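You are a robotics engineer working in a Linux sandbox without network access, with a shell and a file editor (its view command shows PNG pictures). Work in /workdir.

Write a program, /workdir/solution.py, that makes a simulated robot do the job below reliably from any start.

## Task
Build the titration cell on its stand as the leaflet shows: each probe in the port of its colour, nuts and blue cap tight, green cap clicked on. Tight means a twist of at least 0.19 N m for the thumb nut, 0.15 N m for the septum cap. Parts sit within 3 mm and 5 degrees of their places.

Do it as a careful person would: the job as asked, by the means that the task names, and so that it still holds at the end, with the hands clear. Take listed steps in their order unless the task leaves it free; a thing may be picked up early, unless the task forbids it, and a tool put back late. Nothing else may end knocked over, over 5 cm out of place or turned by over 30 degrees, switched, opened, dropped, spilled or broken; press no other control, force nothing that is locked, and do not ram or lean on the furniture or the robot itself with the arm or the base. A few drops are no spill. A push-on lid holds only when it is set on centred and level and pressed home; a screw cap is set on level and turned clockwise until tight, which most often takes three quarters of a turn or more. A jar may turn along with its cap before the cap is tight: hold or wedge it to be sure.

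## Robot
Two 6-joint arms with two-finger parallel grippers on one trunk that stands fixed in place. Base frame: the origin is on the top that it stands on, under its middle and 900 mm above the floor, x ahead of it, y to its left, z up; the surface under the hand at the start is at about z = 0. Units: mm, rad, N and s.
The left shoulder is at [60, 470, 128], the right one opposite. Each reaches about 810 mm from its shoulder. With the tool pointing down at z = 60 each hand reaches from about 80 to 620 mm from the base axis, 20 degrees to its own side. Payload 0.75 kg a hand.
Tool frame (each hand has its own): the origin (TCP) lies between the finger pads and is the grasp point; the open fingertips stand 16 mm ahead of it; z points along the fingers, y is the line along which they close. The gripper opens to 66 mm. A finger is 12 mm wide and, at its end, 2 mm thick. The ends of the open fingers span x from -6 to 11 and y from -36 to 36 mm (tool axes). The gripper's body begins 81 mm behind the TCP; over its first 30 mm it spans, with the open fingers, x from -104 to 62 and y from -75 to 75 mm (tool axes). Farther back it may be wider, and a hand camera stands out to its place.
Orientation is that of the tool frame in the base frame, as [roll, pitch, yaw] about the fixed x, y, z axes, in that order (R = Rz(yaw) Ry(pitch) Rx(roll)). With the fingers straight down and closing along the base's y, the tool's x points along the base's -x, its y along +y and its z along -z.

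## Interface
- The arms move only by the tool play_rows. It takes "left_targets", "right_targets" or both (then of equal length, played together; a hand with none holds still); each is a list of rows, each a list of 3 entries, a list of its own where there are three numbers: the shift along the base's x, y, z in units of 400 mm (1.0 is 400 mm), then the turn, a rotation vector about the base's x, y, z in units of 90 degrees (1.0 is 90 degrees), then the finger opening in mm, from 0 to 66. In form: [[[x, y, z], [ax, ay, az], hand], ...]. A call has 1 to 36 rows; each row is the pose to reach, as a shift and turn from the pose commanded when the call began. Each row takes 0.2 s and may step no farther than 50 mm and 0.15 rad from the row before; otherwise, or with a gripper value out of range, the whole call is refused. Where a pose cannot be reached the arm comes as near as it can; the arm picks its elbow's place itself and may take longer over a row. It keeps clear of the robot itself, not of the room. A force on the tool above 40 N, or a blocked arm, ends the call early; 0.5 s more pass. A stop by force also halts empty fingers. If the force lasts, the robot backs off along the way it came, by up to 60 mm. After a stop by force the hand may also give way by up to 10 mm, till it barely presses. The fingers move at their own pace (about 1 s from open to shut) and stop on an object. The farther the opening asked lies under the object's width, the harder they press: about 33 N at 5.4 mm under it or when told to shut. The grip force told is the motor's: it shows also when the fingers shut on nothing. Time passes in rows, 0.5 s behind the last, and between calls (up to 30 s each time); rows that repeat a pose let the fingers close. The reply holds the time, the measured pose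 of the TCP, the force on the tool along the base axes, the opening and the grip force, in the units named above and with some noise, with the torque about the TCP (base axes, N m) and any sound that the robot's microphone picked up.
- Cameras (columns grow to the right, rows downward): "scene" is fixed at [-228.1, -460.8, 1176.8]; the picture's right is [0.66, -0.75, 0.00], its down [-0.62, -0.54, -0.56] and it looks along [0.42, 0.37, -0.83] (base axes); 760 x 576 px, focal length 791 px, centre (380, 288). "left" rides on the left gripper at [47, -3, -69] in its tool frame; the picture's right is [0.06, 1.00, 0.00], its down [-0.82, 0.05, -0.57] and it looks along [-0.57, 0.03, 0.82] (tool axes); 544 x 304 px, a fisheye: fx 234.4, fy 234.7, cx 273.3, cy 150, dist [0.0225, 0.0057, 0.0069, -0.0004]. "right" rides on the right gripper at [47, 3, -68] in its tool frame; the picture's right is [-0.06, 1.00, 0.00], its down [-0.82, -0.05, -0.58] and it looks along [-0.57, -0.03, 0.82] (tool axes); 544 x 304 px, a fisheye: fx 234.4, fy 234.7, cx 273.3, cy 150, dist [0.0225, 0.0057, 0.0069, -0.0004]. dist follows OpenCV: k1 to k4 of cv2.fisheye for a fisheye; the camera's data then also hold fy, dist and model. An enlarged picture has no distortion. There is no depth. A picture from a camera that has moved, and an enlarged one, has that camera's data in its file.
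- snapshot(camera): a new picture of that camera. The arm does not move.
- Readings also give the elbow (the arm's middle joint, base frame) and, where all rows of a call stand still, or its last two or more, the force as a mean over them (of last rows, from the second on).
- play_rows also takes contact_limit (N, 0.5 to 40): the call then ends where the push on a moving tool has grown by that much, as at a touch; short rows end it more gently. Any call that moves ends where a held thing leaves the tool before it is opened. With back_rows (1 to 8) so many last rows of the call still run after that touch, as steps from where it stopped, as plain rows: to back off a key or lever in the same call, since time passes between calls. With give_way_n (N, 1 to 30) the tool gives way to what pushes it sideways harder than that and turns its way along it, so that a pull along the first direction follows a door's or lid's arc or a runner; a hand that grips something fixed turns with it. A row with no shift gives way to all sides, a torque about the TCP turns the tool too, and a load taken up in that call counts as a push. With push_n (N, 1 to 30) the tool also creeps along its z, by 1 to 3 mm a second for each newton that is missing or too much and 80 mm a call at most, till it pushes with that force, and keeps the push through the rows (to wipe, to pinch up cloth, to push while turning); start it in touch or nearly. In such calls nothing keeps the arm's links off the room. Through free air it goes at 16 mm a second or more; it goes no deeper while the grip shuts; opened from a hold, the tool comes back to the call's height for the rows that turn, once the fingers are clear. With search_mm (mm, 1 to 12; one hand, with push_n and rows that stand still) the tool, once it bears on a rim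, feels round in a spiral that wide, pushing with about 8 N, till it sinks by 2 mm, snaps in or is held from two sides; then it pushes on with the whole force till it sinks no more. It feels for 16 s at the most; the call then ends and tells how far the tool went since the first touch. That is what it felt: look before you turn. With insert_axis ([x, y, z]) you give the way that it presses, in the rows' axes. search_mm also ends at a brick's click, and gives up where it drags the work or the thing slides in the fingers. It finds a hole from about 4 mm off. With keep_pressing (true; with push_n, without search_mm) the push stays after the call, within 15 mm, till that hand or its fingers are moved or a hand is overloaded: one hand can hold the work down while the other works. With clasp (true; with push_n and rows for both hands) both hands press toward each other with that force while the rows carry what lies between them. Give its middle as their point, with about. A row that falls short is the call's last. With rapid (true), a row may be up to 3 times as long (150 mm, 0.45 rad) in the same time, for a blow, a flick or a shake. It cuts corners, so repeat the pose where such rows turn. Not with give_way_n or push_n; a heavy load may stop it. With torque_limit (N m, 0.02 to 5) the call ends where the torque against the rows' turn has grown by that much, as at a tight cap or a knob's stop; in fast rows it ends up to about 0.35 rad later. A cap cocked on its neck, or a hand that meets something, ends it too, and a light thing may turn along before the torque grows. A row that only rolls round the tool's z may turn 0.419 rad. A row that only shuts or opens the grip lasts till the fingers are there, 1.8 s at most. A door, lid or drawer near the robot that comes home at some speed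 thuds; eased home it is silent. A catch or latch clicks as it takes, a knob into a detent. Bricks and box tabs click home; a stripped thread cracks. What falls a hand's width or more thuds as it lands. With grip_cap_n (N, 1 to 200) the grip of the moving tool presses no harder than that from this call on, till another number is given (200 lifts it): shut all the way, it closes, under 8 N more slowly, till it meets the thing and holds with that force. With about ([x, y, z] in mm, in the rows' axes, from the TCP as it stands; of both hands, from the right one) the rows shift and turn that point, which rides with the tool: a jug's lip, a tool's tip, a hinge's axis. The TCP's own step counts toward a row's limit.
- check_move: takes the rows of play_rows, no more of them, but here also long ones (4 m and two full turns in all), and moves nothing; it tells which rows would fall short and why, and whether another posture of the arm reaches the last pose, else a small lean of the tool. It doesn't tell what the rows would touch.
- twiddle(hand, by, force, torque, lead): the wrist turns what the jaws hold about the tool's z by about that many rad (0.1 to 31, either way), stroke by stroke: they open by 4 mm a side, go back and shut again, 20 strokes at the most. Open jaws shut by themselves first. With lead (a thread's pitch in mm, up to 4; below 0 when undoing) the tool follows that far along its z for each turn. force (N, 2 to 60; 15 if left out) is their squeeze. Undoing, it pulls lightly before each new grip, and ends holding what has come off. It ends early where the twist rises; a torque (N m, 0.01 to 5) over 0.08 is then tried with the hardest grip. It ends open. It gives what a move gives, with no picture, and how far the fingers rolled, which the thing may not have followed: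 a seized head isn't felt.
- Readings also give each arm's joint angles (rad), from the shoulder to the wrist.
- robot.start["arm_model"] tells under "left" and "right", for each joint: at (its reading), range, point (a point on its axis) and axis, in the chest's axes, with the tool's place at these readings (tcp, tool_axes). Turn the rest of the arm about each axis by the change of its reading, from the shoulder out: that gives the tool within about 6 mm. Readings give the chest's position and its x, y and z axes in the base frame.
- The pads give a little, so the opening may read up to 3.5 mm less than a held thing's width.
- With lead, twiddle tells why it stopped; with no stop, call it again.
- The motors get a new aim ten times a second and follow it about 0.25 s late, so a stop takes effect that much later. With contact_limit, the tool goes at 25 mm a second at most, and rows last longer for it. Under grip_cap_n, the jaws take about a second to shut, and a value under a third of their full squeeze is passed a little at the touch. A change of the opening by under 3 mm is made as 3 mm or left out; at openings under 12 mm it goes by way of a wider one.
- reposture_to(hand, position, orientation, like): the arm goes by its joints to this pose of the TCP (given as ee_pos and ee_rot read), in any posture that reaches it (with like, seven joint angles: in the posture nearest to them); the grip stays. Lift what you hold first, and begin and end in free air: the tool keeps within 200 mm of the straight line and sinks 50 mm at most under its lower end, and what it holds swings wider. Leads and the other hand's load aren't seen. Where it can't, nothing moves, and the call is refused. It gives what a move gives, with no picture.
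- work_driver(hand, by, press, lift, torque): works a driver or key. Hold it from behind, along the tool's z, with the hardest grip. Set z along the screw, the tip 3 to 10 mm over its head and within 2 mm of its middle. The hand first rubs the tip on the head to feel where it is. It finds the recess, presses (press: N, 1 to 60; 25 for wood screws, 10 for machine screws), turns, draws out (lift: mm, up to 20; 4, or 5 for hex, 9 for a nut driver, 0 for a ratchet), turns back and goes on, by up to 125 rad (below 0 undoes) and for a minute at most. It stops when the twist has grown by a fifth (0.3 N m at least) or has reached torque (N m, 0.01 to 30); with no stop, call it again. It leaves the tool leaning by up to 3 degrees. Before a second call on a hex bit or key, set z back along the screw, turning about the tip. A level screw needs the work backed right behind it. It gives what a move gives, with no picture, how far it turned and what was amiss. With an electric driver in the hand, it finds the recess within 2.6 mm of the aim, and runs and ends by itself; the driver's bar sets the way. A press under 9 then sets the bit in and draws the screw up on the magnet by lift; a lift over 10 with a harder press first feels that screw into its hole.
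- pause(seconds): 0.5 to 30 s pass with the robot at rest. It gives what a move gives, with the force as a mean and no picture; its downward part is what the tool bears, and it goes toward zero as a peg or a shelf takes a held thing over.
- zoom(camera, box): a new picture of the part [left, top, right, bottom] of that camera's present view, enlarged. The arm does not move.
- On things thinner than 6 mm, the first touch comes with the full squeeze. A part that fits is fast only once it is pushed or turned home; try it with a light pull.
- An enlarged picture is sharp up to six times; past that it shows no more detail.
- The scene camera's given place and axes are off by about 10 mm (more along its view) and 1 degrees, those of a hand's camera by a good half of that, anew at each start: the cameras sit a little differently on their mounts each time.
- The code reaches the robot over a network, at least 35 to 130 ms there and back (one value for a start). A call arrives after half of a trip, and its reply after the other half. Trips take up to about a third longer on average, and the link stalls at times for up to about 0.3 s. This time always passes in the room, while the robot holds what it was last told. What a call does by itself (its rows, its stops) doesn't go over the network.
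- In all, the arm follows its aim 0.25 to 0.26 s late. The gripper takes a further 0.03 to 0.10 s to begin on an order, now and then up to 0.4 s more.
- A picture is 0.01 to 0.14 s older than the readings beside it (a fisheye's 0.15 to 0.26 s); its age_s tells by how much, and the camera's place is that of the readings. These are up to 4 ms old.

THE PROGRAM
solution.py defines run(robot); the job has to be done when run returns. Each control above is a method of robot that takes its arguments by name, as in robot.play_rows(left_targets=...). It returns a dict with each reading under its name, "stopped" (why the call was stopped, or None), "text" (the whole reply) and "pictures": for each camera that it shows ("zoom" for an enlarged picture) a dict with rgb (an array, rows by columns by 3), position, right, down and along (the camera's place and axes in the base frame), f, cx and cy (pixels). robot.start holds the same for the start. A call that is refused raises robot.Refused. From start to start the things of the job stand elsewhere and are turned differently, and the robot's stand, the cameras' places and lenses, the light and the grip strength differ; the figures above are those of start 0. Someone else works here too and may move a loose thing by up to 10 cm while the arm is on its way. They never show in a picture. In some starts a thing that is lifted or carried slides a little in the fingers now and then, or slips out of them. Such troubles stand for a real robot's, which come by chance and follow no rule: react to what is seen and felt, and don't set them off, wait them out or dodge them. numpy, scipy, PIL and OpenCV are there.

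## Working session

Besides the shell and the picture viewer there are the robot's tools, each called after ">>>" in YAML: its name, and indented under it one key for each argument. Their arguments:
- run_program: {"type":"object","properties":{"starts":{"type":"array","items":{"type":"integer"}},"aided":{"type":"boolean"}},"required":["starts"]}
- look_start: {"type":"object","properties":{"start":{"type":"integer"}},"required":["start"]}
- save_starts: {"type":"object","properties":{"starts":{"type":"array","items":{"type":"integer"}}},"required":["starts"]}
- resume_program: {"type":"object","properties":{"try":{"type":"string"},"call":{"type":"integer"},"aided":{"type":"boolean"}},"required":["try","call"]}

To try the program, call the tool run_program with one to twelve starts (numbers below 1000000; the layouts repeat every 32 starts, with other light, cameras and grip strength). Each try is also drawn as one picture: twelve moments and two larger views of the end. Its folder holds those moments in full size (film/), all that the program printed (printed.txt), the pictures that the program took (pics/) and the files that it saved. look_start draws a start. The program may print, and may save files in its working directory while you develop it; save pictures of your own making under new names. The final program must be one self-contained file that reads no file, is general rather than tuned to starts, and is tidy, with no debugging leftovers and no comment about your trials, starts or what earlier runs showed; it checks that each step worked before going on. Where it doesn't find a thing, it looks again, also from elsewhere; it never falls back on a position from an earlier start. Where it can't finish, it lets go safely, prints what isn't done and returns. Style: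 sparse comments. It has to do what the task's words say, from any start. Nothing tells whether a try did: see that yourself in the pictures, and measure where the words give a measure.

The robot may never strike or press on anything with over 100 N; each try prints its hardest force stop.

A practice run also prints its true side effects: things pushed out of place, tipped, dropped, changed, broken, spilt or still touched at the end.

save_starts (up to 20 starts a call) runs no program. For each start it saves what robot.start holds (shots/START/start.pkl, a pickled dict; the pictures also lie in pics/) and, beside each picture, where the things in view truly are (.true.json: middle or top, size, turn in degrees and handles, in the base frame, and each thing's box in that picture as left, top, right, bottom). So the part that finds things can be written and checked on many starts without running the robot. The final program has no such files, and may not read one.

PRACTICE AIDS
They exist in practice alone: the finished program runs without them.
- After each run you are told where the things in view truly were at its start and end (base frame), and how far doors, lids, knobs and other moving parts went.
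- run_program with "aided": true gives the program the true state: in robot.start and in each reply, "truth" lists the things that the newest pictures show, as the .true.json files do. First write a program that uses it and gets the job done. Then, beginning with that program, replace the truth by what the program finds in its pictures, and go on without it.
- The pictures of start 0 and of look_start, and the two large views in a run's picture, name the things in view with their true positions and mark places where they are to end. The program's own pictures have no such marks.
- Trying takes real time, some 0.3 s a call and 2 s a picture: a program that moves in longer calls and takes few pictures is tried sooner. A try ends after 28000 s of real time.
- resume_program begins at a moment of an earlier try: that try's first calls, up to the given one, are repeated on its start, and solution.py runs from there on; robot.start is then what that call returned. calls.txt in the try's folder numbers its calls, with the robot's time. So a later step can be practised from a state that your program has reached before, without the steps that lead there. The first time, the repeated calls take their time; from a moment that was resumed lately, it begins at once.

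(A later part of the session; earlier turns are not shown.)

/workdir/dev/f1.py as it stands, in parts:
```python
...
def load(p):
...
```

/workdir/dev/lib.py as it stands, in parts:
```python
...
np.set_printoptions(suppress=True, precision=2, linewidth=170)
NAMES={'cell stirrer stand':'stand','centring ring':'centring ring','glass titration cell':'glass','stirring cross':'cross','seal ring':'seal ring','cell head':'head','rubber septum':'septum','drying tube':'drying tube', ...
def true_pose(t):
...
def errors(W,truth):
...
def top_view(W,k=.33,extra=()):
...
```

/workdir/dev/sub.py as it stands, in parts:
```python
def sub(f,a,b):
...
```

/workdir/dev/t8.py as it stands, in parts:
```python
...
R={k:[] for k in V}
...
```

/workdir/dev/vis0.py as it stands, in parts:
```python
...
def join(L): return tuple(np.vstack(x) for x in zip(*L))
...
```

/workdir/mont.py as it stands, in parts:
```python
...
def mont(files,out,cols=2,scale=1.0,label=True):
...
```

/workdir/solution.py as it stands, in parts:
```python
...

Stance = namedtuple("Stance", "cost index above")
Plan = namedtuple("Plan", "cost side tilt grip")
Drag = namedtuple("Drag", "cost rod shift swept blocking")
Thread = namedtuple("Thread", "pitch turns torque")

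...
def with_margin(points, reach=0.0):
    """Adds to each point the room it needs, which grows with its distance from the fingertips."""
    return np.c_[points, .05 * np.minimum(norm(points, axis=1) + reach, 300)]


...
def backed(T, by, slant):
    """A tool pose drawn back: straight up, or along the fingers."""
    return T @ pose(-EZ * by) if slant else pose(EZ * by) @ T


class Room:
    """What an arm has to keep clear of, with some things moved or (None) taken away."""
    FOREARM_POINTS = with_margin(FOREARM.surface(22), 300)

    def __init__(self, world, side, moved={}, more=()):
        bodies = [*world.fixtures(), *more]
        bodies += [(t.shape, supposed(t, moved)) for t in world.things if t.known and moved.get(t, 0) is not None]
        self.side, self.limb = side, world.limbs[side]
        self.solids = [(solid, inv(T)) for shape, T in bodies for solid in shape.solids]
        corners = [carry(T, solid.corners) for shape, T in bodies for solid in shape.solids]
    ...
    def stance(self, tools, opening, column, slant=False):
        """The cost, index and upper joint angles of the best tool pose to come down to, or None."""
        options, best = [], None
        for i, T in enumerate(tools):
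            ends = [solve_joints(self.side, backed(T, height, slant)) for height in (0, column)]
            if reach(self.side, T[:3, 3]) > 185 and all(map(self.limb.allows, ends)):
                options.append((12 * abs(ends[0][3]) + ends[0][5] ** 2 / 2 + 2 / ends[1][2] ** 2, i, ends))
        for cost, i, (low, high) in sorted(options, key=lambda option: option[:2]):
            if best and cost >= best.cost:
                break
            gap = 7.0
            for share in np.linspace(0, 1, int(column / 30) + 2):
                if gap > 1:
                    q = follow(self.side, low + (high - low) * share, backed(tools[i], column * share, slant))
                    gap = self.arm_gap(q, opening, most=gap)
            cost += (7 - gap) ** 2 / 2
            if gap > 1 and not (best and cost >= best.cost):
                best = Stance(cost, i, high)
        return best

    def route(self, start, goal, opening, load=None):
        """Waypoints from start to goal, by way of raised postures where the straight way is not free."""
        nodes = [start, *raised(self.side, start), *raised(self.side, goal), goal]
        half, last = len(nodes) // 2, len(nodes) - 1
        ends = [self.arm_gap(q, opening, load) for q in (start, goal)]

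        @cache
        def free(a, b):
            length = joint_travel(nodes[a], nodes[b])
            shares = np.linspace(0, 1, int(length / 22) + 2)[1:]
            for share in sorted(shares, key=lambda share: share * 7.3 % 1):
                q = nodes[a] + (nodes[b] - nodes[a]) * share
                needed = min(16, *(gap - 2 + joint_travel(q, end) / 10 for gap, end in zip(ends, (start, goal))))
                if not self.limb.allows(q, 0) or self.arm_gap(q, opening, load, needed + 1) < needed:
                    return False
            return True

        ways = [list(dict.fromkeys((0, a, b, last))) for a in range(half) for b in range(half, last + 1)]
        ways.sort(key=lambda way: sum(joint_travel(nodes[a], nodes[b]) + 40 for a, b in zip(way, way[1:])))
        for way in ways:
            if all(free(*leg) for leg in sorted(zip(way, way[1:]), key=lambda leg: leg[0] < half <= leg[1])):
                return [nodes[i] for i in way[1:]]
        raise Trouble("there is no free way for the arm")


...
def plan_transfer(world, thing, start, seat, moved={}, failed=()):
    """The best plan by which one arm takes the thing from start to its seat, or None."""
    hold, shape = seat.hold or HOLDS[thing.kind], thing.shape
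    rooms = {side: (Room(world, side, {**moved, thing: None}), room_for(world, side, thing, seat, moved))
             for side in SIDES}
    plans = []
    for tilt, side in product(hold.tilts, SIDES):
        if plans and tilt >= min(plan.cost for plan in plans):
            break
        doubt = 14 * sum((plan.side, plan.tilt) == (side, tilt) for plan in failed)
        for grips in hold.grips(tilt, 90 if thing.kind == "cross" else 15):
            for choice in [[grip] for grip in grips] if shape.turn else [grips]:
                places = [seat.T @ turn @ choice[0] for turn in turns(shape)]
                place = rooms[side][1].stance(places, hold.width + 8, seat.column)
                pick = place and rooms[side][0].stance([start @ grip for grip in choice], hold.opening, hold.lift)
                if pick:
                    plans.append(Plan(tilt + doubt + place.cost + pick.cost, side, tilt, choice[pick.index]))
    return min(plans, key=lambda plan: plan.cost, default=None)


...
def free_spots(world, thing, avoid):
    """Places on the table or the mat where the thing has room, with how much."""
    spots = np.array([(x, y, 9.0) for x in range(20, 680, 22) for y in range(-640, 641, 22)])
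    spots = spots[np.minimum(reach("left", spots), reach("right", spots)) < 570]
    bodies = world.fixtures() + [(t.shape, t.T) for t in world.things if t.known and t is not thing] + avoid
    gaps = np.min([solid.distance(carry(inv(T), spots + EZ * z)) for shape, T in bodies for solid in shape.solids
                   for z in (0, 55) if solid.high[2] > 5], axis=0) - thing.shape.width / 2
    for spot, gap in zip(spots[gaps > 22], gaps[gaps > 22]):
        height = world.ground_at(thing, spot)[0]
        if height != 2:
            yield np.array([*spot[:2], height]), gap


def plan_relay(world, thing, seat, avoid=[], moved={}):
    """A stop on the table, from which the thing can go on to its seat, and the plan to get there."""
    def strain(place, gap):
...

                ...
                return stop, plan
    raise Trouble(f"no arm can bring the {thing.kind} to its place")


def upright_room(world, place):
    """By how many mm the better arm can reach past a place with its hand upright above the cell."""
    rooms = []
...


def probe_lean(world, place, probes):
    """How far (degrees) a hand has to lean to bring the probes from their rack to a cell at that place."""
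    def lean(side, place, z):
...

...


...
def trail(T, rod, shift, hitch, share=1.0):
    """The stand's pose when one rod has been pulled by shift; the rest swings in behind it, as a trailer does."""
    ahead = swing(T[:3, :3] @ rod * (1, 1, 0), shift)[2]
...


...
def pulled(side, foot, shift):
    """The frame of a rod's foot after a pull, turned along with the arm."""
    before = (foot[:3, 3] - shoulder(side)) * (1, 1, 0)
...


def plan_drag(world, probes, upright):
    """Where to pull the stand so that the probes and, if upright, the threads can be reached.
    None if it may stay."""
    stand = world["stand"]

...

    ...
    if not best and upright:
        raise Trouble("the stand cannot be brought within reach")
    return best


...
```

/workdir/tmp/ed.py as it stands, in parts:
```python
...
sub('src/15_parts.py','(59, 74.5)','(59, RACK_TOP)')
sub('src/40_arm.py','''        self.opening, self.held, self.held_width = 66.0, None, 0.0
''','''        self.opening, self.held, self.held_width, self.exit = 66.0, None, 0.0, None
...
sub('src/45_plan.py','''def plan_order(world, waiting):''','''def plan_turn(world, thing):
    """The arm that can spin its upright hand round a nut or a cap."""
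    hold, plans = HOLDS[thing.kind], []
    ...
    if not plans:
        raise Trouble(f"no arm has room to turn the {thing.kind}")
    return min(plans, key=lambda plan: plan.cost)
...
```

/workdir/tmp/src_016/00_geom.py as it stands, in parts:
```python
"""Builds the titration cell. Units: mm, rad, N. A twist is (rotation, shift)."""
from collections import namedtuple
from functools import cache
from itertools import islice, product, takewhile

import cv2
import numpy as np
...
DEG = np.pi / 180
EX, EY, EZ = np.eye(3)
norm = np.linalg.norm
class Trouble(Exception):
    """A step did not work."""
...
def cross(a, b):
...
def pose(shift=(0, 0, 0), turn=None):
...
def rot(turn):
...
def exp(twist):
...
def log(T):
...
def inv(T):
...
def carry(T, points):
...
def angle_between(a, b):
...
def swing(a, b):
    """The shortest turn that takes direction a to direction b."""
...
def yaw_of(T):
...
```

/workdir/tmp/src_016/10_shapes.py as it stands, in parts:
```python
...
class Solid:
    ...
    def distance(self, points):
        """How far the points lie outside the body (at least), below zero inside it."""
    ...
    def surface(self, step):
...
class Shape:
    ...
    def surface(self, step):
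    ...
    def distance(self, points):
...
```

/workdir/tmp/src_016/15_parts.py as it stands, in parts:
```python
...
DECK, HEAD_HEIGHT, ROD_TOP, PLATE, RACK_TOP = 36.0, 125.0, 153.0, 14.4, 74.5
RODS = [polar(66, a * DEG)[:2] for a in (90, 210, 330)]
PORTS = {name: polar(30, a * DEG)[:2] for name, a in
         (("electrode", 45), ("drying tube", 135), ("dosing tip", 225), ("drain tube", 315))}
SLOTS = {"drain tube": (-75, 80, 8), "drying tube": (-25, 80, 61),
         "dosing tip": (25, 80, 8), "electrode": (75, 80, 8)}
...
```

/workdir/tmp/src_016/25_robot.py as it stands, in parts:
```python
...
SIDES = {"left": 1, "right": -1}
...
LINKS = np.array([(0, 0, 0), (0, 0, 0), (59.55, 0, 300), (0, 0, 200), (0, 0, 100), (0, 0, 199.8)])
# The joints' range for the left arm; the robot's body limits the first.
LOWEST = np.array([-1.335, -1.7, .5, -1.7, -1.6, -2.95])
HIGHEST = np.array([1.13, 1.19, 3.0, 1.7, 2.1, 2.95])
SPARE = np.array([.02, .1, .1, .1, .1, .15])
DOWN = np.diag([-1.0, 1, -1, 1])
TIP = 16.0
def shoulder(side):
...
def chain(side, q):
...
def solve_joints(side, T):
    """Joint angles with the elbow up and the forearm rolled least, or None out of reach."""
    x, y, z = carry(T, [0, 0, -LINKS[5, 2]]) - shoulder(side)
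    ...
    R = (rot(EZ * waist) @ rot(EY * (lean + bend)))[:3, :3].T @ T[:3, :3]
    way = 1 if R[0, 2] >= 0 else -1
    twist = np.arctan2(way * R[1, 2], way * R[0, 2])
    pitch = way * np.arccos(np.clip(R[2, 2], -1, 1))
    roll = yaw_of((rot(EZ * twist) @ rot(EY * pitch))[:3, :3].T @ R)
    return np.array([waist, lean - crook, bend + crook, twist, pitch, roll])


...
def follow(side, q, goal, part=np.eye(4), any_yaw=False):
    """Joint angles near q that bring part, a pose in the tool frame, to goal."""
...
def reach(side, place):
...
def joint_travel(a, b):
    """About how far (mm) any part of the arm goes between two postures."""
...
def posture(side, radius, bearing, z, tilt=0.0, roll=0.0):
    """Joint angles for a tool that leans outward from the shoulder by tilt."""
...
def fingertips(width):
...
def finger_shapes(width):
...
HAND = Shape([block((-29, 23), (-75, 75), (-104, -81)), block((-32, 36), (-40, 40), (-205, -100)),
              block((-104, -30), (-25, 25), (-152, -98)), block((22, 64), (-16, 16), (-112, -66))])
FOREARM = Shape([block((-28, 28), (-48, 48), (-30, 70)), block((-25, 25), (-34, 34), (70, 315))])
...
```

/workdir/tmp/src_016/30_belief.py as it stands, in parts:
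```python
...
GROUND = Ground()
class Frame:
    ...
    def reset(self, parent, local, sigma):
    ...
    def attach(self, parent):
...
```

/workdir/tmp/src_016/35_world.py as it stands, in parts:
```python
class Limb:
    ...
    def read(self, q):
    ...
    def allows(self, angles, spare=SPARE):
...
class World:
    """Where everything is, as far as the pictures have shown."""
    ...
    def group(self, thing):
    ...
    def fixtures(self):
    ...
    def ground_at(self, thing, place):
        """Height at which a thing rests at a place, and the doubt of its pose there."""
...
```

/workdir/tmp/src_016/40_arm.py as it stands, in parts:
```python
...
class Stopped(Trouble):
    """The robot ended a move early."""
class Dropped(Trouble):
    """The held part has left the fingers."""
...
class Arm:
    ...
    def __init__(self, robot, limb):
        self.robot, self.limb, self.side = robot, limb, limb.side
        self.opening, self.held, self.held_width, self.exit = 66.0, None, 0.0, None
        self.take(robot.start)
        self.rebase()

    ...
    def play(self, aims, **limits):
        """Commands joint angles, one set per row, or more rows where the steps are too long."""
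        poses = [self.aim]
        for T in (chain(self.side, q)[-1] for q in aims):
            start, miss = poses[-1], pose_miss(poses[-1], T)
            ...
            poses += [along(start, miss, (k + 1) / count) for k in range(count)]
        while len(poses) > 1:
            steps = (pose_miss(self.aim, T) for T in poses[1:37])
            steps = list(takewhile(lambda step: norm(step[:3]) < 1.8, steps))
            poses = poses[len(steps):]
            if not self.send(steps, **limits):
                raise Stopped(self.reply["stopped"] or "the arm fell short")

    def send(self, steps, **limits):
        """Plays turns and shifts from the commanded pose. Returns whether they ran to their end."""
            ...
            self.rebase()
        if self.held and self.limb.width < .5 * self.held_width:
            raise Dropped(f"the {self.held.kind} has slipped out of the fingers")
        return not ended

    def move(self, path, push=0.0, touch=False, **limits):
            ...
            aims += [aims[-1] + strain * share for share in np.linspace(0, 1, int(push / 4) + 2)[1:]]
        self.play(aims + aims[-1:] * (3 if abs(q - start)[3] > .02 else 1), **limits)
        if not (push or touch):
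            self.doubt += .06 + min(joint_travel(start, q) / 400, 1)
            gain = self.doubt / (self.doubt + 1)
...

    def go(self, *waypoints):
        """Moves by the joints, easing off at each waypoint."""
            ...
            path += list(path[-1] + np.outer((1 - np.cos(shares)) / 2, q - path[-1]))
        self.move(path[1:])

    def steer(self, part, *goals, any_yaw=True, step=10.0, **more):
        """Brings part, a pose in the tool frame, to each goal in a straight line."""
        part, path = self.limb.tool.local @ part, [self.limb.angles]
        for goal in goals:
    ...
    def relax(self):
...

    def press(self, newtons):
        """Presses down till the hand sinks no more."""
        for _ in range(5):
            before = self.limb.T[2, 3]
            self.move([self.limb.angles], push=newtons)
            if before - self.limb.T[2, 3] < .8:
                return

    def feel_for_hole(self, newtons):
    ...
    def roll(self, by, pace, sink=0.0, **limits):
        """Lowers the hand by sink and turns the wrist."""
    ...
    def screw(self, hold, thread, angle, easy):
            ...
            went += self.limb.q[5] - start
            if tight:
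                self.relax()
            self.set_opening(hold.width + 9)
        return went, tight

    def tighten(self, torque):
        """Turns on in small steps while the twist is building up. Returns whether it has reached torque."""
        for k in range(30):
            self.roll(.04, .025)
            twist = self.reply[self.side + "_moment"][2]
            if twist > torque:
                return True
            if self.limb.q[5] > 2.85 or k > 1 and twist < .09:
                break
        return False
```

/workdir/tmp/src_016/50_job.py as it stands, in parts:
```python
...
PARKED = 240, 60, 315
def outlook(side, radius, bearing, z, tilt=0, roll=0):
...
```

```bash
cd /workdir; python - <<'E'
import sys; sys.path.insert(0,'dev')
from sub import sub
sub('src/00_geom.py','''from collections import namedtuple
from functools import cache
''','''from collections import namedtuple
from contextlib import suppress
from dataclasses import dataclass, replace
from functools import cache
''')
sub('src/25_robot.py','''# The joints' range for the left arm; the robot's body limits the first.
LOWEST = np.array([-1.335, -1.7, .5, -1.7, -1.6, -2.95])
HIGHEST = np.array([1.13, 1.19, 3.0, 1.7, 2.1, 2.95])
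SPARE = np.array([.02, .1, .1, .1, .1, .15])''','''# The joints' range for the left arm. The robot's body limits the waist; a straight wrist is singular.
LOWEST = np.array([-1.335, -1.7, .5, -2.5, .2, -2.95])
HIGHEST = np.array([1.13, 1.19, 3.0, 2.5, 2.1, 2.95])
SPARE = np.array([.025, .1, .1, .1, .14, .15])''')
sub('src/25_robot.py','''    """Joint angles with the elbow up and the forearm rolled least, or None out of reach."""''','''    """Joint angles with the elbow up, or None out of reach."""''')
sub('src/25_robot.py','''    way = 1 if R[0, 2] >= 0 else -1
    twist = np.arctan2(way * R[1, 2], way * R[0, 2])
    pitch = way * np.arccos(np.clip(R[2, 2], -1, 1))
''','''    twist, pitch = np.arctan2(R[1, 2], R[0, 2]), np.arccos(np.clip(R[2, 2], -1, 1))
''')

# ---- arm
sub('src/40_arm.py','''        self.opening, self.held, self.held_width, self.exit = 66.0, None, 0.0, None
''','''        self.opening, self.held, self.held_width, self.exit = 66.0, None, 0.0, None
''')
sub('src/40_arm.py','''        """Commands joint angles, one set per row, or more rows where the steps are too long."""
''','''        """Commands joint angles, one set per row, or more rows where the steps are too long.
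        Returns whether all rows were within reach."""
''')
sub('src/40_arm.py','''        while len(poses) > 1:
''','''        reached = True
        while len(poses) > 1:
''')
sub('src/40_arm.py','''            if not self.send(steps, **limits):
                raise Stopped(self.reply["stopped"] or "the arm fell short")
''','''            reached &= self.send(steps, **limits)
            if self.reply["stopped"]:
                raise Stopped(self.reply["stopped"])
        return reached
''')
sub('src/40_arm.py','''        if self.held and self.limb.width < .5 * self.held_width:
            raise Dropped(f"the {self.held.kind} has slipped out of the fingers")
''','''        if self.held and "snap" in self.reply.get("heard", ""):
            self.held.snapped = True
        if self.held and (self.limb.width < .5 * self.held_width or "left the tool" in self.reply["text"]):
            raise Dropped(f"the {self.held.kind} has slipped out of the fingers")
''')
sub('src/40_arm.py','''        self.play(aims + aims[-1:] * (3 if abs(q - start)[3] > .02 else 1), **limits)
        if not (push or touch):
''','''        reached = self.play(aims + aims[-1:] * (3 if abs(q - start)[3] > .02 else 1), **limits)
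        if reached and not (push or touch):
''')
sub('src/40_arm.py','''        self.move(path[1:])

''','''        self.move(path[1:])
        if joint_travel(self.limb.angles, path[-1]) > 70:
            raise Stopped("the arm fell short")

''')
sub('src/40_arm.py','''    def press(self, newtons):
        """Presses down till the hand sinks no more."""
        for _ in range(5):
            before = self.limb.T[2, 3]
            self.move([self.limb.angles], push=newtons)
            if before - self.limb.T[2, 3] < .8:
                return
''','''    def press(self, start, newtons):
        """Presses straight down from the joint angles start."""
        with suppress(Stopped):
            self.move([follow(self.side, start, pose(-EZ) @ chain(self.side, start)[-1])], push=newtons)
''')
sub('src/40_arm.py','''            if tight:
                self.relax()
''','')
s=open('src/40_arm.py').read()
s=s[:s.index('    def tighten')]+'''    def tighten(self, torque):
        """Turns on in small steps while the twist is building up. Returns whether it has reached torque,
        or stays near it where the pads slide."""
        twists = []
        while self.limb.q[5] < 2.85 and len(twists) < 30:
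            self.roll(.1 if twists[1:] and twists[-1] < torque - .07 else .05, .03)
            twists.append(self.reply[self.side + "_moment"][2])
            if any(len(twists) >= count and np.mean(twists[-count:]) > share * torque
                   for count, share in ((1, 1.3), (3, 1), (8, .82))):
                return True
            if len(twists) > 2 and max(twists[-2:]) < .09:
                break
        return False
'''
open('src/40_arm.py','w').write(s)
E
cat > src/45_plan.py <<'E'
# ---------------------------------------------------------------- planning

Stance = namedtuple("Stance", "cost index above")
Plan = namedtuple("Plan", "cost side hold slope grip")
Drag = namedtuple("Drag", "cost rod shift swept blocking")
Thread = namedtuple("Thread", "pitch turns torque")
TILTS = 0, 12, 24, 33, 40, 45
STEEP = TILTS + (52, 58, 64)


@dataclass(frozen=True)
class Hold:
    """How a part is pinched: its width there, the height of the fingertips and their offsets from its axis,
    the hand's angles to choose from (degrees), and the share of the usual margins that is kept."""
    width: float
    tips: float
    wall: float = 0.0
    back: float = 0.0
    pad: float = 2.0
    spare: float = 22.0
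    release: float = 8.0
    lift: float = 70.0
    step: int = 15
    tilts: tuple = TILTS
    leans: tuple = (0,)
    skews: tuple = (0,)
    care: float = 1.0

    @property
    def opening(self):
        return self.width + self.spare

    def grips(self, tilt=0, lean=0, skew=0, wall=1):
        """Poses of the tool in the part's frame, all round the part."""
        tilt, lean = tilt * DEG, lean * DEG
        height = self.tips + 8 * np.cos(tilt) + (9.5 - self.pad) * np.sin(tilt) + abs(lean) * self.width / 2
        slope = rot(EZ * skew * DEG) @ rot(EX * lean) @ rot(-EY * tilt) @ DOWN @ pose((-self.pad, 0, 8 - TIP))
        return [rot(EZ * yaw * DEG) @ pose((-self.back, wall * self.wall, height)) @ slope
                for yaw in range(0, 360, self.step)]

    def ways(self):
        """How far the hand slopes, with its grips, the most upright first."""
        ways = product(self.tilts, self.leans, self.skews, (1, -1) if self.wall else (1,))
        return sorted(((way[0] + 2 * abs(way[1]) + abs(way[2]) / 2, self.grips(*way)) for way in ways),
                      key=lambda way: way[0])

    def finer(self):
        return replace(self, tilts=tuple(range(self.tilts[0], self.tilts[-1] + 1, 4)), spare=min(self.spare, 12),
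                       step=self.step if self.back else 10, care=.4)

    def cramped(self, shape):
        """For a part that only has to be got out of a corner."""
        return replace(self.finer(), tilts=tuple(range(0, 55, 6)), lift=45, skews=(0, -18, 18) if self.back else (0,),
                       leans=(0, -8, 8, -16, 16) if shape.width < 45 else (0,))


HOLDS = {
    "centring ring": Hold(8.2, 7.5, wall=34.7, spare=16),
    "glass": Hold(3, 58, wall=45.7, spare=18, lift=60),
    "cross": Hold(10, 3, back=16, pad=3.5, spare=14, step=90),
    "seal ring": Hold(11, 3, wall=44.5, spare=16),
    "head": Hold(21, PLATE + 2.5),
    "nut": Hold(26.4, 3.5, pad=0, spare=18),
    "septum": Hold(19.4, 7),
    "blue cap": Hold(31.3, 4, pad=0, spare=18),
    "drain tube": Hold(14, 88, spare=12, lift=82, tilts=STEEP),
    "dosing tip": Hold(14, 88, spare=12, lift=82, tilts=STEEP),
    "electrode": Hold(16, 88, spare=12, lift=82, tilts=STEEP),
    "drying tube": Hold(24.2, 50, spare=12, lift=50, tilts=STEEP),
    "green cap": Hold(24.8, 3, spare=18),
}
# The fingers reach the bottom of the glass only nearly shut, and with the hand turned to pass between the rods.
INTO_GLASS = Hold(10, 3, back=-14, pad=3.5, spare=12, release=4, lift=120, step=90, tilts=(6,))
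TURNING_LIFT = 36.0
ROD = Hold(6, 54, spare=26, lift=60, tilts=STEEP)
# The stand, pulled by a rod, turns like a trailer whose hitch has a length between these.
HITCHES = 110, 400


def with_margin(points, reach=0.0):
    """Adds to each point the room it needs, which grows with its distance from the fingertips."""
    return np.c_[points, .05 * np.minimum(norm(points, axis=1) + reach, 300)]


@cache
def hand_points(opening):
    fingers = finger_shapes(0).surface(6)
    fingers = fingers[fingers[:, 2] < TIP - 5]
    return [with_margin(fingers + np.sign(fingers[:, 1:2]) * EY * opening / 2), with_margin(HAND.surface(11))]


def supposed(thing, moved):
    if moved.get(thing) is not None:
        return moved[thing]
    return supposed(thing.parent, moved) @ thing.local if isinstance(thing.parent, Thing) else thing.T


def backed(T, by, slant):
    """A tool pose drawn back: straight up, or along the fingers."""
    return T @ pose(-EZ * by) if slant else pose(EZ * by) @ T


class Room:
    """What an arm has to keep clear of, with some things moved or (None) taken away."""
    FOREARM_POINTS = with_margin(FOREARM.surface(22), 300)

    def __init__(self, world, side, moved={}, more=()):
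        bodies = [*world.fixtures(), *more]
        bodies += [(t.shape, supposed(t, moved)) for t in world.things if t.known and moved.get(t, 0) is not None]
        self.side, self.limb = side, world.limbs[side]
        self.solids = [(solid, inv(T)) for shape, T in bodies for solid in shape.solids]
        corners = [carry(T, solid.corners) for shape, T in bodies for solid in shape.solids]
        self.low, self.high = np.array([c.min(0) for c in corners]), np.array([c.max(0) for c in corners])

    def gap(self, points, margins, most, floor=True):
        margins = np.broadcast_to(margins, len(points))
        least = min((points[:, 2] - margins).min(), most) if floor else most
        low, high = self.low - most - margins.max(), self.high + most + margins.max()
        for i in np.flatnonzero(((low < points.max(0)) & (high > points.min(0))).all(1)):
            near = ((points > low[i]) & (points < high[i])).all(1)
            if near.any():
                solid, back = self.solids[i]
                least = min(least, (solid.distance(carry(back, points[near])) - margins[near]).min())
        return least

    def arm_gap(self, q, opening, load=None, most=18.0, care=1.0):
        frames = chain(self.side, q)
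        clouds = [(frames[-1], points) for points in hand_points(round(opening))]
        clouds += [(frames[2], self.FOREARM_POINTS)] + ([] if load is None else [(frames[-1], load)])
        return min(self.gap(carry(T, points[:, :3]), points[:, 3] * care, most) for T, points in clouds)

    def stance(self, tools, opening, column, care=1.0, slant=False):
        """The cost, index and upper joint angles of the best tool pose to come down to, or None."""
        options, best = [], None
        for i, T in enumerate(tools):
            ends = (solve_joints(self.side, backed(T, height, slant)) for height in (column, 0))
            ends = list(takewhile(lambda q: self.limb.allows(q, SPARE * max(care, 0)), ends))
            if len(ends) == 2 and abs(ends[0] - ends[1]).max() < 1:
                options.append((12 * abs(ends[1][3]) + ends[1][5] ** 2 / 2 + 2 / ends[0][2] ** 2, i, ends))
        for cost, i, (high, low) in sorted(options, key=lambda option: option[:2]):
            if best and cost >= best.cost:
                break
            gap = 7.0
            for share in np.linspace(0, 1, int(column / 30) + 2):
                if gap > 1:
                    q = follow(self.side, low + (high - low) * share, backed(tools[i], column * share, slant))
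                    gap = self.arm_gap(q, opening, most=gap, care=care)
            cost += (7 - gap) ** 2 / 2
            if gap > 1 and not (best and cost >= best.cost):
                best = Stance(cost, i, high)
        return best

    def some_stance(self, tools, opening, column, slant=False):
        """A stance for a move that was planned before, if need be with less margin than then."""
        for care in (1, .4, -.3):
            stance = self.stance(tools, opening, column, care, slant)
            if stance:
                return stance
        raise Trouble("there is no room for the hand")

    def route(self, start, goal, opening, load=None):
        """Waypoints from start to goal, by way of raised postures where the straight way is not free."""
        nodes = [start, *raised(self.side, start), *raised(self.side, goal), goal]
        half, last = len(nodes) // 2, len(nodes) - 1
        ends = [self.arm_gap(q, opening, load) for q in (start, goal)]

        @cache
        def free(a, b, margin):
            length = joint_travel(nodes[a], nodes[b])
            shares = np.linspace(0, 1, int(length / min(22, 6 + margin)) + 2)[1:]
            for share in sorted(shares, key=lambda share: share * 7.3 % 1):
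                q = nodes[a] + (nodes[b] - nodes[a]) * share
                needed = min(margin, *(gap - 2 + joint_travel(q, end) * margin / 160
                                       for gap, end in zip(ends, (start, goal))))
                if not self.limb.allows(q, -.01) or self.arm_gap(q, opening, load, needed + 1) < needed:
                    return False
            return True

        ways = [list(dict.fromkeys((0, a, b, last))) for a in range(half) for b in range(half, last + 1)]
        ways.sort(key=lambda way: sum(joint_travel(nodes[a], nodes[b]) + 40 for a, b in zip(way, way[1:])))
        for margin, way in product((16, 8, 2), ways):
            if all(free(*leg, margin) for leg in sorted(zip(way, way[1:]), key=lambda leg: leg[0] < half <= leg[1])):
                return [nodes[i] for i in way[1:]]
        raise Trouble("there is no free way for the arm")


def raised(side, q):
    """Postures with the wrist higher and, as needed or by choice, nearer, or with the hand swung up."""
    x, y, z = chain(side, q)[4, :3, 3] - shoulder(side)
    for rise, share, swung in ((50, 1, 0), (110, 1, 0), (180, 1, 0), (270, 1, 0), (60, .75, 0), (180, .7, 0),
                               (300, .6, 0), (60, 1, .2), (150, 1, .3)):
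        height = min(z + rise, 500)
        radius = np.clip(np.hypot(x, y) * share, 220, np.sqrt(592 ** 2 - height ** 2))
        change = posture(side, radius, 0, height + 128 - LINKS[5, 2])[1:3] - q[1:3]
        up = q + np.r_[0, change, 0, 0, 0]
        if abs(q[3]) < .6:
            up[4] = np.clip(q[4] - change.sum() - swung, .3, 2)
        yield up


class Seat:
    """Where a part of a kind is let go. It may first touch at mouth above that, comes down from column,
    is pressed with push, and may stand high by slack while it is held."""

    def __init__(self, kind, parent, local, mouth=0.0, column=0.0, push=6.0, slack=4.0, thread=None):
        self.kind, self.parent, self.local, self.column = kind, parent, local, max(column, mouth + 28)
        self.mouth, self.push, self.slack, self.thread = mouth, push, slack, thread
        self.in_glass = kind == "cross" and parent is not GROUND
        self.hold = INTO_GLASS if self.in_glass else HOLDS[kind]
        self.keyed = kind == "head" and parent is not GROUND

    @property
    def T(self):
        return self.parent.T @ self.local

    def options(self, grip):
        """The poses on its parent that a part in this grip may be given."""
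        if self.in_glass:
            return [self.local @ rot(EZ * (np.arctan2(-y, -x) - yaw_of(grip))) for x, y in RODS]
        return [self.local @ rot(EZ * yaw * DEG) for yaw in range(0, 360, 360 if self.keyed else 15)]

    def offset(self, thing):
        """A part's tilt, its distance from the seat's axis and its height above the seat."""
        T = inv(self.T) @ thing.T
        return angle_between(T[:3, 2], EZ), norm(T[:2, 3]), T[2, 3]

    def guides(self, thing):
        tilt, aside, height = self.offset(thing)
        return tilt < 10 * DEG and aside < 4 and height < self.mouth - min(self.mouth, 7) / 2

    def has(self, thing):
        tilt, aside, height = self.offset(thing)
        if self.kind == "green cap":
            return thing.snapped
        return thing.fitted and (self.guides(thing) if self.thread else tilt < 5 * DEG and max(aside, height) < 2.8)


def seats(world):
    """The parts' seats, in the leaflet's order."""
    stand, head = world["stand"], world["head"]

    def on(kind, parent, z, at=(0, 0), **more):
        return Seat(kind, parent, pose((*at, z)), **more)

    return [on("centring ring", stand, DECK + 1, mouth=6, column=130),
            on("glass", stand, DECK + 1, mouth=17, column=130),
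            on("cross", stand, DECK + 5, column=120, push=0),
            on("seal ring", stand, HEAD_HEIGHT - 13, mouth=8, column=55),
            on("head", stand, HEAD_HEIGHT - 1, mouth=29, push=8),
            *[on("nut", stand, ROD_TOP - 8, rod, mouth=8, slack=5, thread=Thread(1, 6, .3)) for rod in RODS],
            on("septum", head, 25.5, mouth=7, push=16),
            on("blue cap", head, 27, mouth=13, slack=8, thread=Thread(3, 2, .26)),
            *[on(kind, head, PLATE - depth, PORTS[kind], mouth=depth, push=8) for kind, depth in
              (("drain tube", 66), ("dosing tip", 66), ("electrode", 66), ("drying tube", 13))],
            on("green cap", world["drying tube"], 71, mouth=9, push=24)]


def room_for(world, side, thing, parent, moved={}):
    """The room without a part that is taken from parent or set on it. See INTO_GLASS for the cross."""
    gone = [thing] + [world["glass"], parent] * (thing.kind == "cross" and parent is not GROUND)
    return Room(world, side, {**moved, **dict.fromkeys(gone)})


def plan_picks(world, thing, start, hold, keyed=False, moved={}):
    """Yields ways to take a thing at start, the most upright first; if keyed, one for each turn about it."""
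    rooms = {side: Room(world, side, {**moved, thing: None}) for side in SIDES if reach(side, start[:3, 3]) < 830}
    for (slope, grips), side in product(hold.ways(), rooms):
        for choice in [[grip] for grip in grips] if keyed else [grips]:
            stance = rooms[side].stance([start @ grip for grip in choice], hold.opening, hold.lift, hold.care)
            if stance:
                yield Plan(slope + stance.cost, side, hold, slope, choice[stance.index])


def plan_place(world, thing, picks, seat, failed=(), moved={}):
    """The best of the picks with which the thing can be set on the seat, or None."""
    rooms, best = {side: room_for(world, side, thing, seat.parent, moved) for side in SIDES}, None
    for plan in picks:
        if best and plan.slope >= best.cost:
            break
        failures = sum((other.side, other.slope, other.hold) == (plan.side, plan.slope, plan.hold) for other in failed)
        stance = failures < 3 and rooms[plan.side].stance(
            [seat.parent.T @ local @ plan.grip for local in seat.options(plan.grip)],
            plan.hold.width + plan.hold.release, seat.column, plan.hold.care if seat.parent is not GROUND else 1)
        if stance and not (best and best.cost <= plan.cost + stance.cost + 14 * failures):
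            best = plan._replace(cost=plan.cost + stance.cost + 14 * failures)
    return best


def plan_transfer(world, thing, start, seat, hold, failed=(), moved={}):
    """The best plan by which one arm takes the thing from start to its seat, or None."""
    return plan_place(world, thing, plan_picks(world, thing, start, hold, seat.keyed, moved), seat, failed, moved)


def plan_turn(world, thing):
    """The arm that can spin its upright hand round a nut or a cap."""
    hold, plans = HOLDS[thing.kind], []
    grips = hold.grips()
    for care, (side, limb) in product((1, .3), world.limbs.items()):
        room = Room(world, side, {thing: None})
        stance = room.stance([thing.T @ grip for grip in grips], hold.opening, TURNING_LIFT, care)
        if stance:
            q = solve_joints(side, thing.T @ grips[stance.index])
            if all(room.arm_gap(np.r_[q[:5], roll], hold.opening, care=care) > 0 for roll in np.linspace(-2.7, 2.7, 12)):
                cost = stance.cost + joint_travel(limb.angles, q) / 100 - 100 * care
                plans.append(Plan(cost, side, replace(hold, lift=TURNING_LIFT), 0, grips[stance.index]))
    if not plans:
        raise Trouble(f"no arm has room to turn the {thing.kind}")
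    return min(plans, key=lambda plan: plan.cost)


def plan_order(world, waiting):
    """The probes' seats in the order in which the probes are least in each other's way."""
    @cache
    def best(left):
        moved = {world[seat.kind]: seat.T for seat in waiting if seat not in left}
        orders = []
        for seat in left:
            thing = world[seat.kind]
            plans = (plan_transfer(world, thing, thing.T, seat, hold, (), moved) for hold in (seat.hold, seat.hold.finer()))
            cost = next((plan.cost + 100 * k for k, plan in enumerate(plans) if plan), 999)
            rest = best(tuple(other for other in left if other is not seat))
            orders.append((cost ** 2 + rest[0], [seat] + rest[1]))
        return min(orders, key=lambda order: order[0], default=(0, []))

    return best(tuple(waiting))[1]


def free_spots(world, thing, avoid):
    """Places on the table or the mat where the thing has room, with how much."""
    spots = np.array([(x, y, 9.0) for x in range(20, 680, 16) for y in range(-640, 641, 16)])
    spots = spots[np.minimum(reach("left", spots), reach("right", spots)) < 600]
    bodies = world.fixtures() + [(t.shape, t.T) for t in world.things if t.known and t is not thing] + avoid
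    gaps = np.min([solid.distance(carry(inv(T), spots + EZ * z)) for shape, T in bodies for solid in shape.solids
                   for z in (0, 55) if solid.high[2] > 5], axis=0) - thing.shape.width / 2
    for spot, gap in zip(spots[gaps > 15], gaps[gaps > 15]):
        height = world.ground_at(thing, spot)[0]
        if height != 2:
            yield np.array([*spot[:2], height]), gap


def plan_relay(world, thing, goal, onward=lambda T: True, avoid=[], failed=()):
    """A stop on the table, from which the thing can go onward to the goal, and the plan to get there; or None."""
    def strain(place, gap):
        there = min(max(reach(side, place), reach(side, thing.middle), 570) for side in sides)
        further = min(max(reach(side, place), 520) + max(reach(side, goal), 480) for side in SIDES)
        return there + 2 * further - 2 * min(gap, 70) + .05 * norm(place - thing.middle)

    for hold in (HOLDS[thing.kind], HOLDS[thing.kind].cramped(thing.shape)):
        picks = sorted(plan_picks(world, thing, thing.T, hold), key=lambda plan: plan.cost)
        sides, tried = {plan.side for plan in picks}, []
        picks = sorted((plan for side in sides for plan in [p for p in picks if p.side == side][:8]),
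                       key=lambda plan: plan.slope)
        for place, _ in sorted(free_spots(world, thing, avoid) if picks else [], key=lambda spot: strain(*spot)):
            if len(tried) < 70 and all(norm(place - other) > 30 for other in tried):
                tried.append(place)
                stop = Seat(thing.kind, GROUND, pose(place, EZ * yaw_of(thing.T)), column=hold.lift, push=0)
                plan = plan_place(world, thing, picks, stop, failed)
                if plan and onward(stop.T):
                    return stop, plan


def plan_move(world, thing, seat, failed=()):
    """The seat itself or a stop on the way to it, and the plan to take the thing there."""
    for hold in (seat.hold, seat.hold.finer()):
        plan = plan_transfer(world, thing, thing.T, seat, hold, failed)
        move = (seat, plan) if plan else thing.kind not in SLOTS and plan_relay(
            world, thing, seat.T[:3, 3], lambda T: plan_transfer(world, thing, T, seat, hold), failed=failed)
        if move:
            return move
    raise Trouble(f"no arm can bring the {thing.kind} to its place")


def upright_room(world, place):
    """By how many mm the better arm can reach past a place with its hand upright above the cell."""
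    rooms = []
    for side, limb in world.limbs.items():
        x, y, _ = place - shoulder(side)
        radius, waist = np.hypot(x, y), (np.arctan2(y, x) - limb.errors[0]) * SIDES[side]
        rooms.append(min(524 - radius, radius - 230, (waist - LOWEST[0] - SPARE[0]) * radius))
    return max(rooms)


def probe_lean(world, place, probes):
    """How far (degrees) a hand has to lean to bring the probes from their rack to a cell at that place."""
    def lean(side, place, z):
        tilts = np.arange(0, 91, 2) * DEG
        x, y, _ = place - shoulder(side)
        fits = np.hypot(np.hypot(x, y) - 200 * np.sin(tilts), z - 128 + 200 * np.cos(tilts)) < 590
        beyond = max(0, LOWEST[0] + SPARE[0] - np.arctan2(y, x) * SIDES[side]) * np.hypot(x, y)
        return tilts[fits].min(initial=np.pi / 2) / DEG + beyond / 4

    return max(min(max(lean(side, probe.middle, 200), lean(side, place, 270)) for side in SIDES) for probe in probes)


def site_room(world, T):
    return min(upright_room(world, place) for place in carry(T, np.c_[RODS + [(0, 0)], np.zeros(4)]))


def trail(T, rod, shift, hitch, share=1.0):
    """The stand's pose when one rod has been pulled by shift; the rest swings in behind it, as a trailer does."""
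    ahead = swing(T[:3, :3] @ rod * (1, 1, 0), shift)[2]
    turn = ahead - 2 * np.arctan(np.tan(ahead / 2) * np.exp(-norm(shift) * share / hitch))
    return pose(carry(T, rod) + shift * share, EZ * turn) @ rot(log(T)[:3]) @ pose(-rod)


def pulled(side, foot, shift):
    """The frame of a rod's foot after a pull, turned along with the arm."""
    before = (foot[:3, 3] - shoulder(side)) * (1, 1, 0)
    return pose(foot[:3, 3] + shift, swing(before, before + shift))


def plan_pull(world, rod, shift, moved={}):
    """How to pull a rod by shift, or else by a part of it: that part and the plan, in the frame of the rod's foot."""
    stand = world["stand"]
    foot = pose(carry(stand.T, rod))
    for part in (shift * share for share in (1, .6, .35) if share == 1 or share * norm(shift) > 40):
        ends, plans = [trail(stand.T, rod, part, hitch) for hitch in HITCHES], []
        for side in SIDES:
            rooms = [Room(world, side, {**moved, stand: T}) for T in (stand.T, *ends)]
            end = pulled(side, foot, part)
            for tilt in ROD.tilts:
                grips = [grip for grip in ROD.grips(tilt) if world.limbs[side].allows(solve_joints(side, foot @ grip))
                         and all(room.stance([end @ grip], ROD.opening, ROD.lift, slant=True) for room in rooms[1:])]
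                stance = rooms[0].stance([foot @ grip for grip in grips], ROD.opening, ROD.lift, slant=True)
                if stance:
                    plans.append(Plan(tilt + stance.cost, side, ROD, tilt, grips[stance.index]))
                    break
        if plans:
            return part, min(plans, key=lambda plan: plan.cost)


def plan_drag(world, probes, upright):
    """Where to pull the stand so that the probes and, if upright, the threads can be reached.
    None if it may stay."""
    stand = world["stand"]

    def strain(T):
        room = site_room(world, T) if upright else 99
        return max(probe_lean(world, T[:3, 3], probes), 40) + 1.5 * max(0, 24 - room) + 500 * (room < 4)

    present = strain(stand.T)
    if site_room(world, stand.T) > 4 if upright else present <= 60:
        return None
    small = [t for t in world.things if t.known and t.parent is GROUND and t.kind in HOLDS]
    fixed = Room(world, "left", dict.fromkeys(small + world.group(stand)))
    outline = stand.shape.solids[0].surface(14)
    outline = outline[(outline[:, 2] < 5) & (abs(outline[:, :2]).max(1) > 70)] * (1, 1, 0)
    at_first, options = fixed.gap(carry(stand.T, outline), 0, 15, floor=False), []
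    for at, x, y in product(RODS, range(-420, 201, 15), range(-300, 301, 15)):
        rod, shift = np.array([*at, 0]), np.array([x, y, 0.0])
        if norm(shift) > 25 and angle_between(stand.T[:3, :3] @ rod, shift) < 80 * DEG:
            cost = max(strain(trail(stand.T, rod, shift, hitch)) for hitch in HITCHES) + .04 * norm(shift)
            options.append((cost, rod, shift))
    best = None
    for cost, rod, shift in sorted(options, key=lambda option: option[0]):
        if cost > min(present, 300, best.cost if best else 300):
            break
        shares = np.linspace(0, 1, int(norm(shift) / 20) + 2)[1:]
        swept = [(trail(stand.T, rod, shift, hitch, share), share) for share in shares[::-1] for hitch in HITCHES]
        if any(fixed.gap(carry(T, outline), 0, 15, floor=False) < min(12, at_first - 3 + share * norm(shift) / 15)
               for T, share in swept):
            continue
        swept = [T for T, _ in swept]
        blocking = [t for t in small if min(stand.shape.solids[0].distance(carry(inv(T) @ t.T, t.shape.corners)).min()
                                            - 14 * (k < 2) for k, T in enumerate(swept)) < 8]
        cost += 4 * len(blocking)
        if (not best or cost < best.cost) and plan_pull(world, rod, shift, dict.fromkeys(blocking)):
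            best = Drag(cost, rod, shift, swept, blocking)
    if not best and upright:
        raise Trouble("the stand cannot be brought within reach")
    return best
E
cat > dev/p1.py <<'E'
from lib import *
WS=pickle.load(open('worlds.pkl','rb'))
def make(s):
    W=World(); W.leaflet=WS[s]['leaflet']
    for kind,T in WS[s]['things']:
        t=next(t for t in W.things if t.kind==kind and not t.known); t.reset(GROUND,T,0.); t.known=True
    for k in SLOTS: W[k].attach(W['rack'])
    for h,l in W.limbs.items(): l.read(outlook(h,*PARKED))
    return W
def dry(W,routes=False,ims=[],hitch=200):
    txt=[]; done=set()
    def name(plan): return '%s%d%s'%(plan.side[0],plan.slope,'*' if plan.hold.care<1 else '')
    def do(th,seat,plan):
        side,grip,hold=plan.side,plan.grip,plan.hold; R=Room(W,side); R2=Room(W,side,{th:None})
        st=R2.some_stance([th.T@grip],hold.opening,hold.lift); hi=st.above
        opts=seat.options(grip); to=room_for(W,side,th,seat.parent).some_stance([seat.parent.T@t@grip for t in opts],hold.width+hold.release,seat.column)
        if abs(hi[3])>1: txt[-1]+='~%.1f'%hi[3]
        if routes:
            try:
                a=R.route(outlook(side,*PARKED),hi,hold.opening)
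                b=R2.route(hi,to.above,hold.width,with_margin(carry(inv(grip),th.shape.surface(8))))
            except Trouble: txt[-1]+='/NOWAY'
        th.reset(seat.parent,opts[to.index],0.)
    S=seats(W); stand=W['stand']
    def arrange(upright):
        for k in range(6):
            try: d=plan_drag(W,[W[k] for k in SLOTS],upright)
            except Trouble: txt.append('NODRAG!!!'); ims.append(top_view(W,.3)); return
            if not d: return
            avoid=[(stand.shape,T) for T in d.swept]
            if not k: ims.append(top_view(W,.3,avoid[:2]))
            for th in d.blocking:
                r=plan_relay(W,th,d.swept[0][:3,3],avoid=avoid)
                if r: txt.append('[%s:%s'%(th.kind[:4],name(r[1]))); do(th,*r)
                else: txt.append('[%s!!!'%th.kind)
            p=plan_pull(W,d.rod,d.shift)
            if not p: txt.append('PULL!!!'); return
            txt.append('DRAG%s%s'%(p[0][:2].astype(int),name(p[1])))
            stand.reset(GROUND,trail(stand.T,d.rod,p[0],hitch),0.)
    arrange(True)
    while S:
        seat=S[0]
        if seat.kind in SLOTS:
            waiting=[s for s in S if s.kind in SLOTS]
            if len(waiting)==4: arrange(False); order=plan_order(W,waiting)
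            seat=order.pop(0)
        S.remove(seat); kind=seat.kind
        c=[t for t in W.things if t.kind==kind and t.known and t not in done]
        if not c: continue
        th=min(c,key=lambda t:norm(t.middle-seat.T[:3,3])); done.add(th)
        for k in range(4):
            try: to,plan=plan_move(W,th,seat)
            except Trouble: txt.append(kind[:4].upper()+'!!!'); th.reset(seat.parent,seat.local,0.); break
            txt.append('%s:%s'%(kind[:4],name(plan)) if to is seat else '('+name(plan)); do(th,to,plan)
            if to is seat: break
        if seat.thread:
            try: txt[-1]+='@'+plan_turn(W,th).side[0]
            except Trouble: txt[-1]+='@!!!'
    return ' '.join(txt)
if __name__=='__main__':
    ims=[]
    for s in (list(map(int,sys.argv[1:])) or range(20)):
        t0=time.time(); W=make(s); print(s,[round(norm((W['stand'].T[:3,3]-shoulder(h))[:2])) for h in SIDES],dry(W,True,ims),'%.1fs'%(time.time()-t0),flush=True)
    if ims: mont(ims,'../tmp/a%s.png'%sys.argv[1],4)
E
cd dev; (timeout 560 python p1.py 0 2 4 6 8 10 12 14 16 18 > ../tmp/pa.txt 2>&1 &) ; timeout 560 python p1.py 1 3 5 7 9 11 13 15 17 19 > ../tmp/pb.txt 2>&1; sleep 5; cat ../tmp/pa.txt ../tmp/pb.txt
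```

```text
0 [477, 729] cent:l12 glas:l0 (r12 cros:l6 seal:l0 head:l0 nut:l40@l (r12 nut:l0@l (r0 nut:l0@l (r0 sept:l12 blue:l0@l elec:r58 drai:l24 dryi:l33 dosi:l45 (r24 gree:l24 6.5s
2 [448, 578] cent:l12 glas:l0 (r33 cros:l6 seal:l0 head:l0 nut:l24@l nut:l12@l nut:r0@l sept:r24 blue:l12@l elec:r24 dosi:r40 dryi:r33 drai:r24 gree:l12 5.7s
4 [748, 610] [head:r0 [cent:r0 [glas:r0 DRAG[ -75 -195]r24 cent:r12 glas:r0 (l89* cros:r6 seal:r12 head:r0 nut:r24@r (l33 nut:r0@r (l33 nut:r0@r sept:r12 (l33 blue:r0@r DRAG[ 0 42]r40 [gree:r0 DRAG[ 9 63]l45 DRAG[-15  30]l33 drai:r40 elec:l52 DOSI!!! dryi:r52 gree:r0 29.7s
6 [403, 667] cent:l12 glas:l0 (r0 cros:l6 seal:l0 head:l0 nut:l12@l nut:l0@l nut:l24@l sept:l24 blue:r40@l drai:l24 elec:r45 dryi:l33 dosi:l45 (r0 gree:l0 5.7s
8 [359, 614] [cros:l24 DRAG[75  0]l24 cent:l12 glas:l0 (l24 cros:l6 seal:l0 head:l0 nut:l0@l nut:l12@l nut:r45@l sept:l24 blue:l12@l drai:l24 dosi:r40 dryi:l33 elec:l58 gree:r33 9.3s
10 [575, 486] DRAG[-15 -30]r24 cent:r12 glas:r12 cros:r6 seal:l12 head:l24 nut:r0@r nut:r0@r nut:r0@r sept:l24 blue:r0@r dosi:r0 elec:r0 dryi:r0 drai:r0 gree:r0 5.5s
12 [479, 559] cent:l12 glas:l12 cros:l6 seal:l0 head:l0 nut:r24@l nut:r24@l nut:r0@r sept:r12 blue:r12@l elec:r33 dosi:r40 dryi:r24 drai:r24 gree:l24 6.3s
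14 [393, 697] cent:l12 glas:l0 (l43* cros:l6 seal:l0 head:l0 nut:l0@l nut:l12@l nut:l24@l (r24 sept:l12 blue:l12@l drai:l24 elec:r64~1.0 dryi:l33 dosi:l45 (r0 gree:l0 7.3s
16 [365, 660] cent:l12 glas:l12 (r0 cros:l6 seal:l0 head:l0 nut:l0@l nut:l12@l nut:l33@l sept:l0 blue:l12@l drai:l24 dosi:r40 dryi:l24 elec:l52 gree:l0 6.0s
18 [357, 641] cent:l12 glas:l0 (r40 cros:l6 seal:l0 head:l0 nut:l0@l nut:l33@l nut:r24@l blue:l33@l drai:l24 elec:r40 dryi:l24 dosi:l40 gree:l33 6.6s
1 [361, 681] cent:l12 glas:l0 (r0 cros:l6 seal:l0 head:l0 nut:l0@l nut:l33@l nut:r24@l sept:l12 blue:l24@l drai:l24 elec:r52 dryi:l33 dosi:l40 gree:l24 4.9s
3 [880, 735] [head:r0 [seal:r0 [glas:r40 [nut:r12 DRAG[-225 -285]r33 cent:r12 glas:r0 cros:r6 seal:r0 head:r0 nut:r12@r nut:r0@r (l0 nut:r0@r SEPT!!! blue:r12@r [gree:r0 DRAG[-27 180]r33 DRAG[-15 180]l64 elec:l52 dosi:l33 dryi:l40 drai:l40 gree:r24 20.3s
5 [399, 659] cent:l12 glas:l0 (l33 cros:l6 seal:l0 head:l0 (r50* nut:l0@l (r12 nut:l0@l NUT!!!@l sept:l24 blue:r40@l drai:l24 elec:r45 dryi:l33 dosi:l45 gree:l0 9.4s
7 [560, 484] [glas:l0 DRAG[-30  90]l24 cent:r12 glas:l0 (r12 cros:r6 seal:l0 head:l0 nut:r24@r nut:r24@l nut:r12@l sept:l0 blue:r12@l dosi:r24 elec:r12 dryi:r12 drai:r24 gree:r12 7.9s
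9 [428, 669] cent:l12 glas:l0 (r0 cros:l6 seal:l0 head:l0 nut:l0@l (r24 nut:l12@l nut:r24@l sept:l12 blue:l12@l drai:l24 elec:r45 dryi:l33 dosi:l45 (r12 gree:l0 6.3s
11 [291, 687] [glas:l0 DRAG[60  0]l24 cent:l12 glas:l0 (r33 cros:l6 seal:l0 head:l0 nut:l24@l (r33 nut:l24@l nut:r33@l (r0 sept:l0 blue:l33@l elec:l40 drai:l12 dryi:l12 dosi:l24 (r0 gree:l0 8.6s
13 [331, 701] cent:l12 glas:l0 seal:l0 head:l0 nut:l24@l nut:l0@l nut:l40@l sept:l0 blue:l0@l dosi:l33 drai:l12 elec:l40 dryi:l12 gree:l24 4.4s
15 [911, 743] [cent:r0 [glas:r0 [sept:r24 DRAG[-270 -120]r33 cent:r12 glas:r0 (l12 cros:r6 seal:r12 head:r0 (l33 nut:r0@r (l12 nut:r0@r (l12 nut:r0@r sept:r0 (l12 blue:r0@r DRAG[-45 108]r40 DRAG[-45  75]l33 elec:l52* dosi:l40 drai:r33 dryi:l40 gree:l45 21.5s
17 [743, 760] [cent:r0 [nut:r24 DRAG[-225 -180]r40 cent:r12 glas:r45 (r12 cros:r6 seal:r24 head:r0 nut:l40@r nut:r0@r (l12 nut:r12@r (l12 sept:r12 (l12 blue:r12@r DRAG[  0 105]l33 drai:l52 elec:l40 dosi:l56* dryi:l33 gree:l33 20.4s
19 [513, 469] DRAG[45  0]r24 cent:l12 glas:l0 (r71* cros:r6 seal:l0 head:l12 nut:r12@r nut:r12@l nut:r0@r sept:r12 blue:r0@r elec:r0 dosi:r12 dryi:r0 drai:r0 gree:r24 7.1s
```

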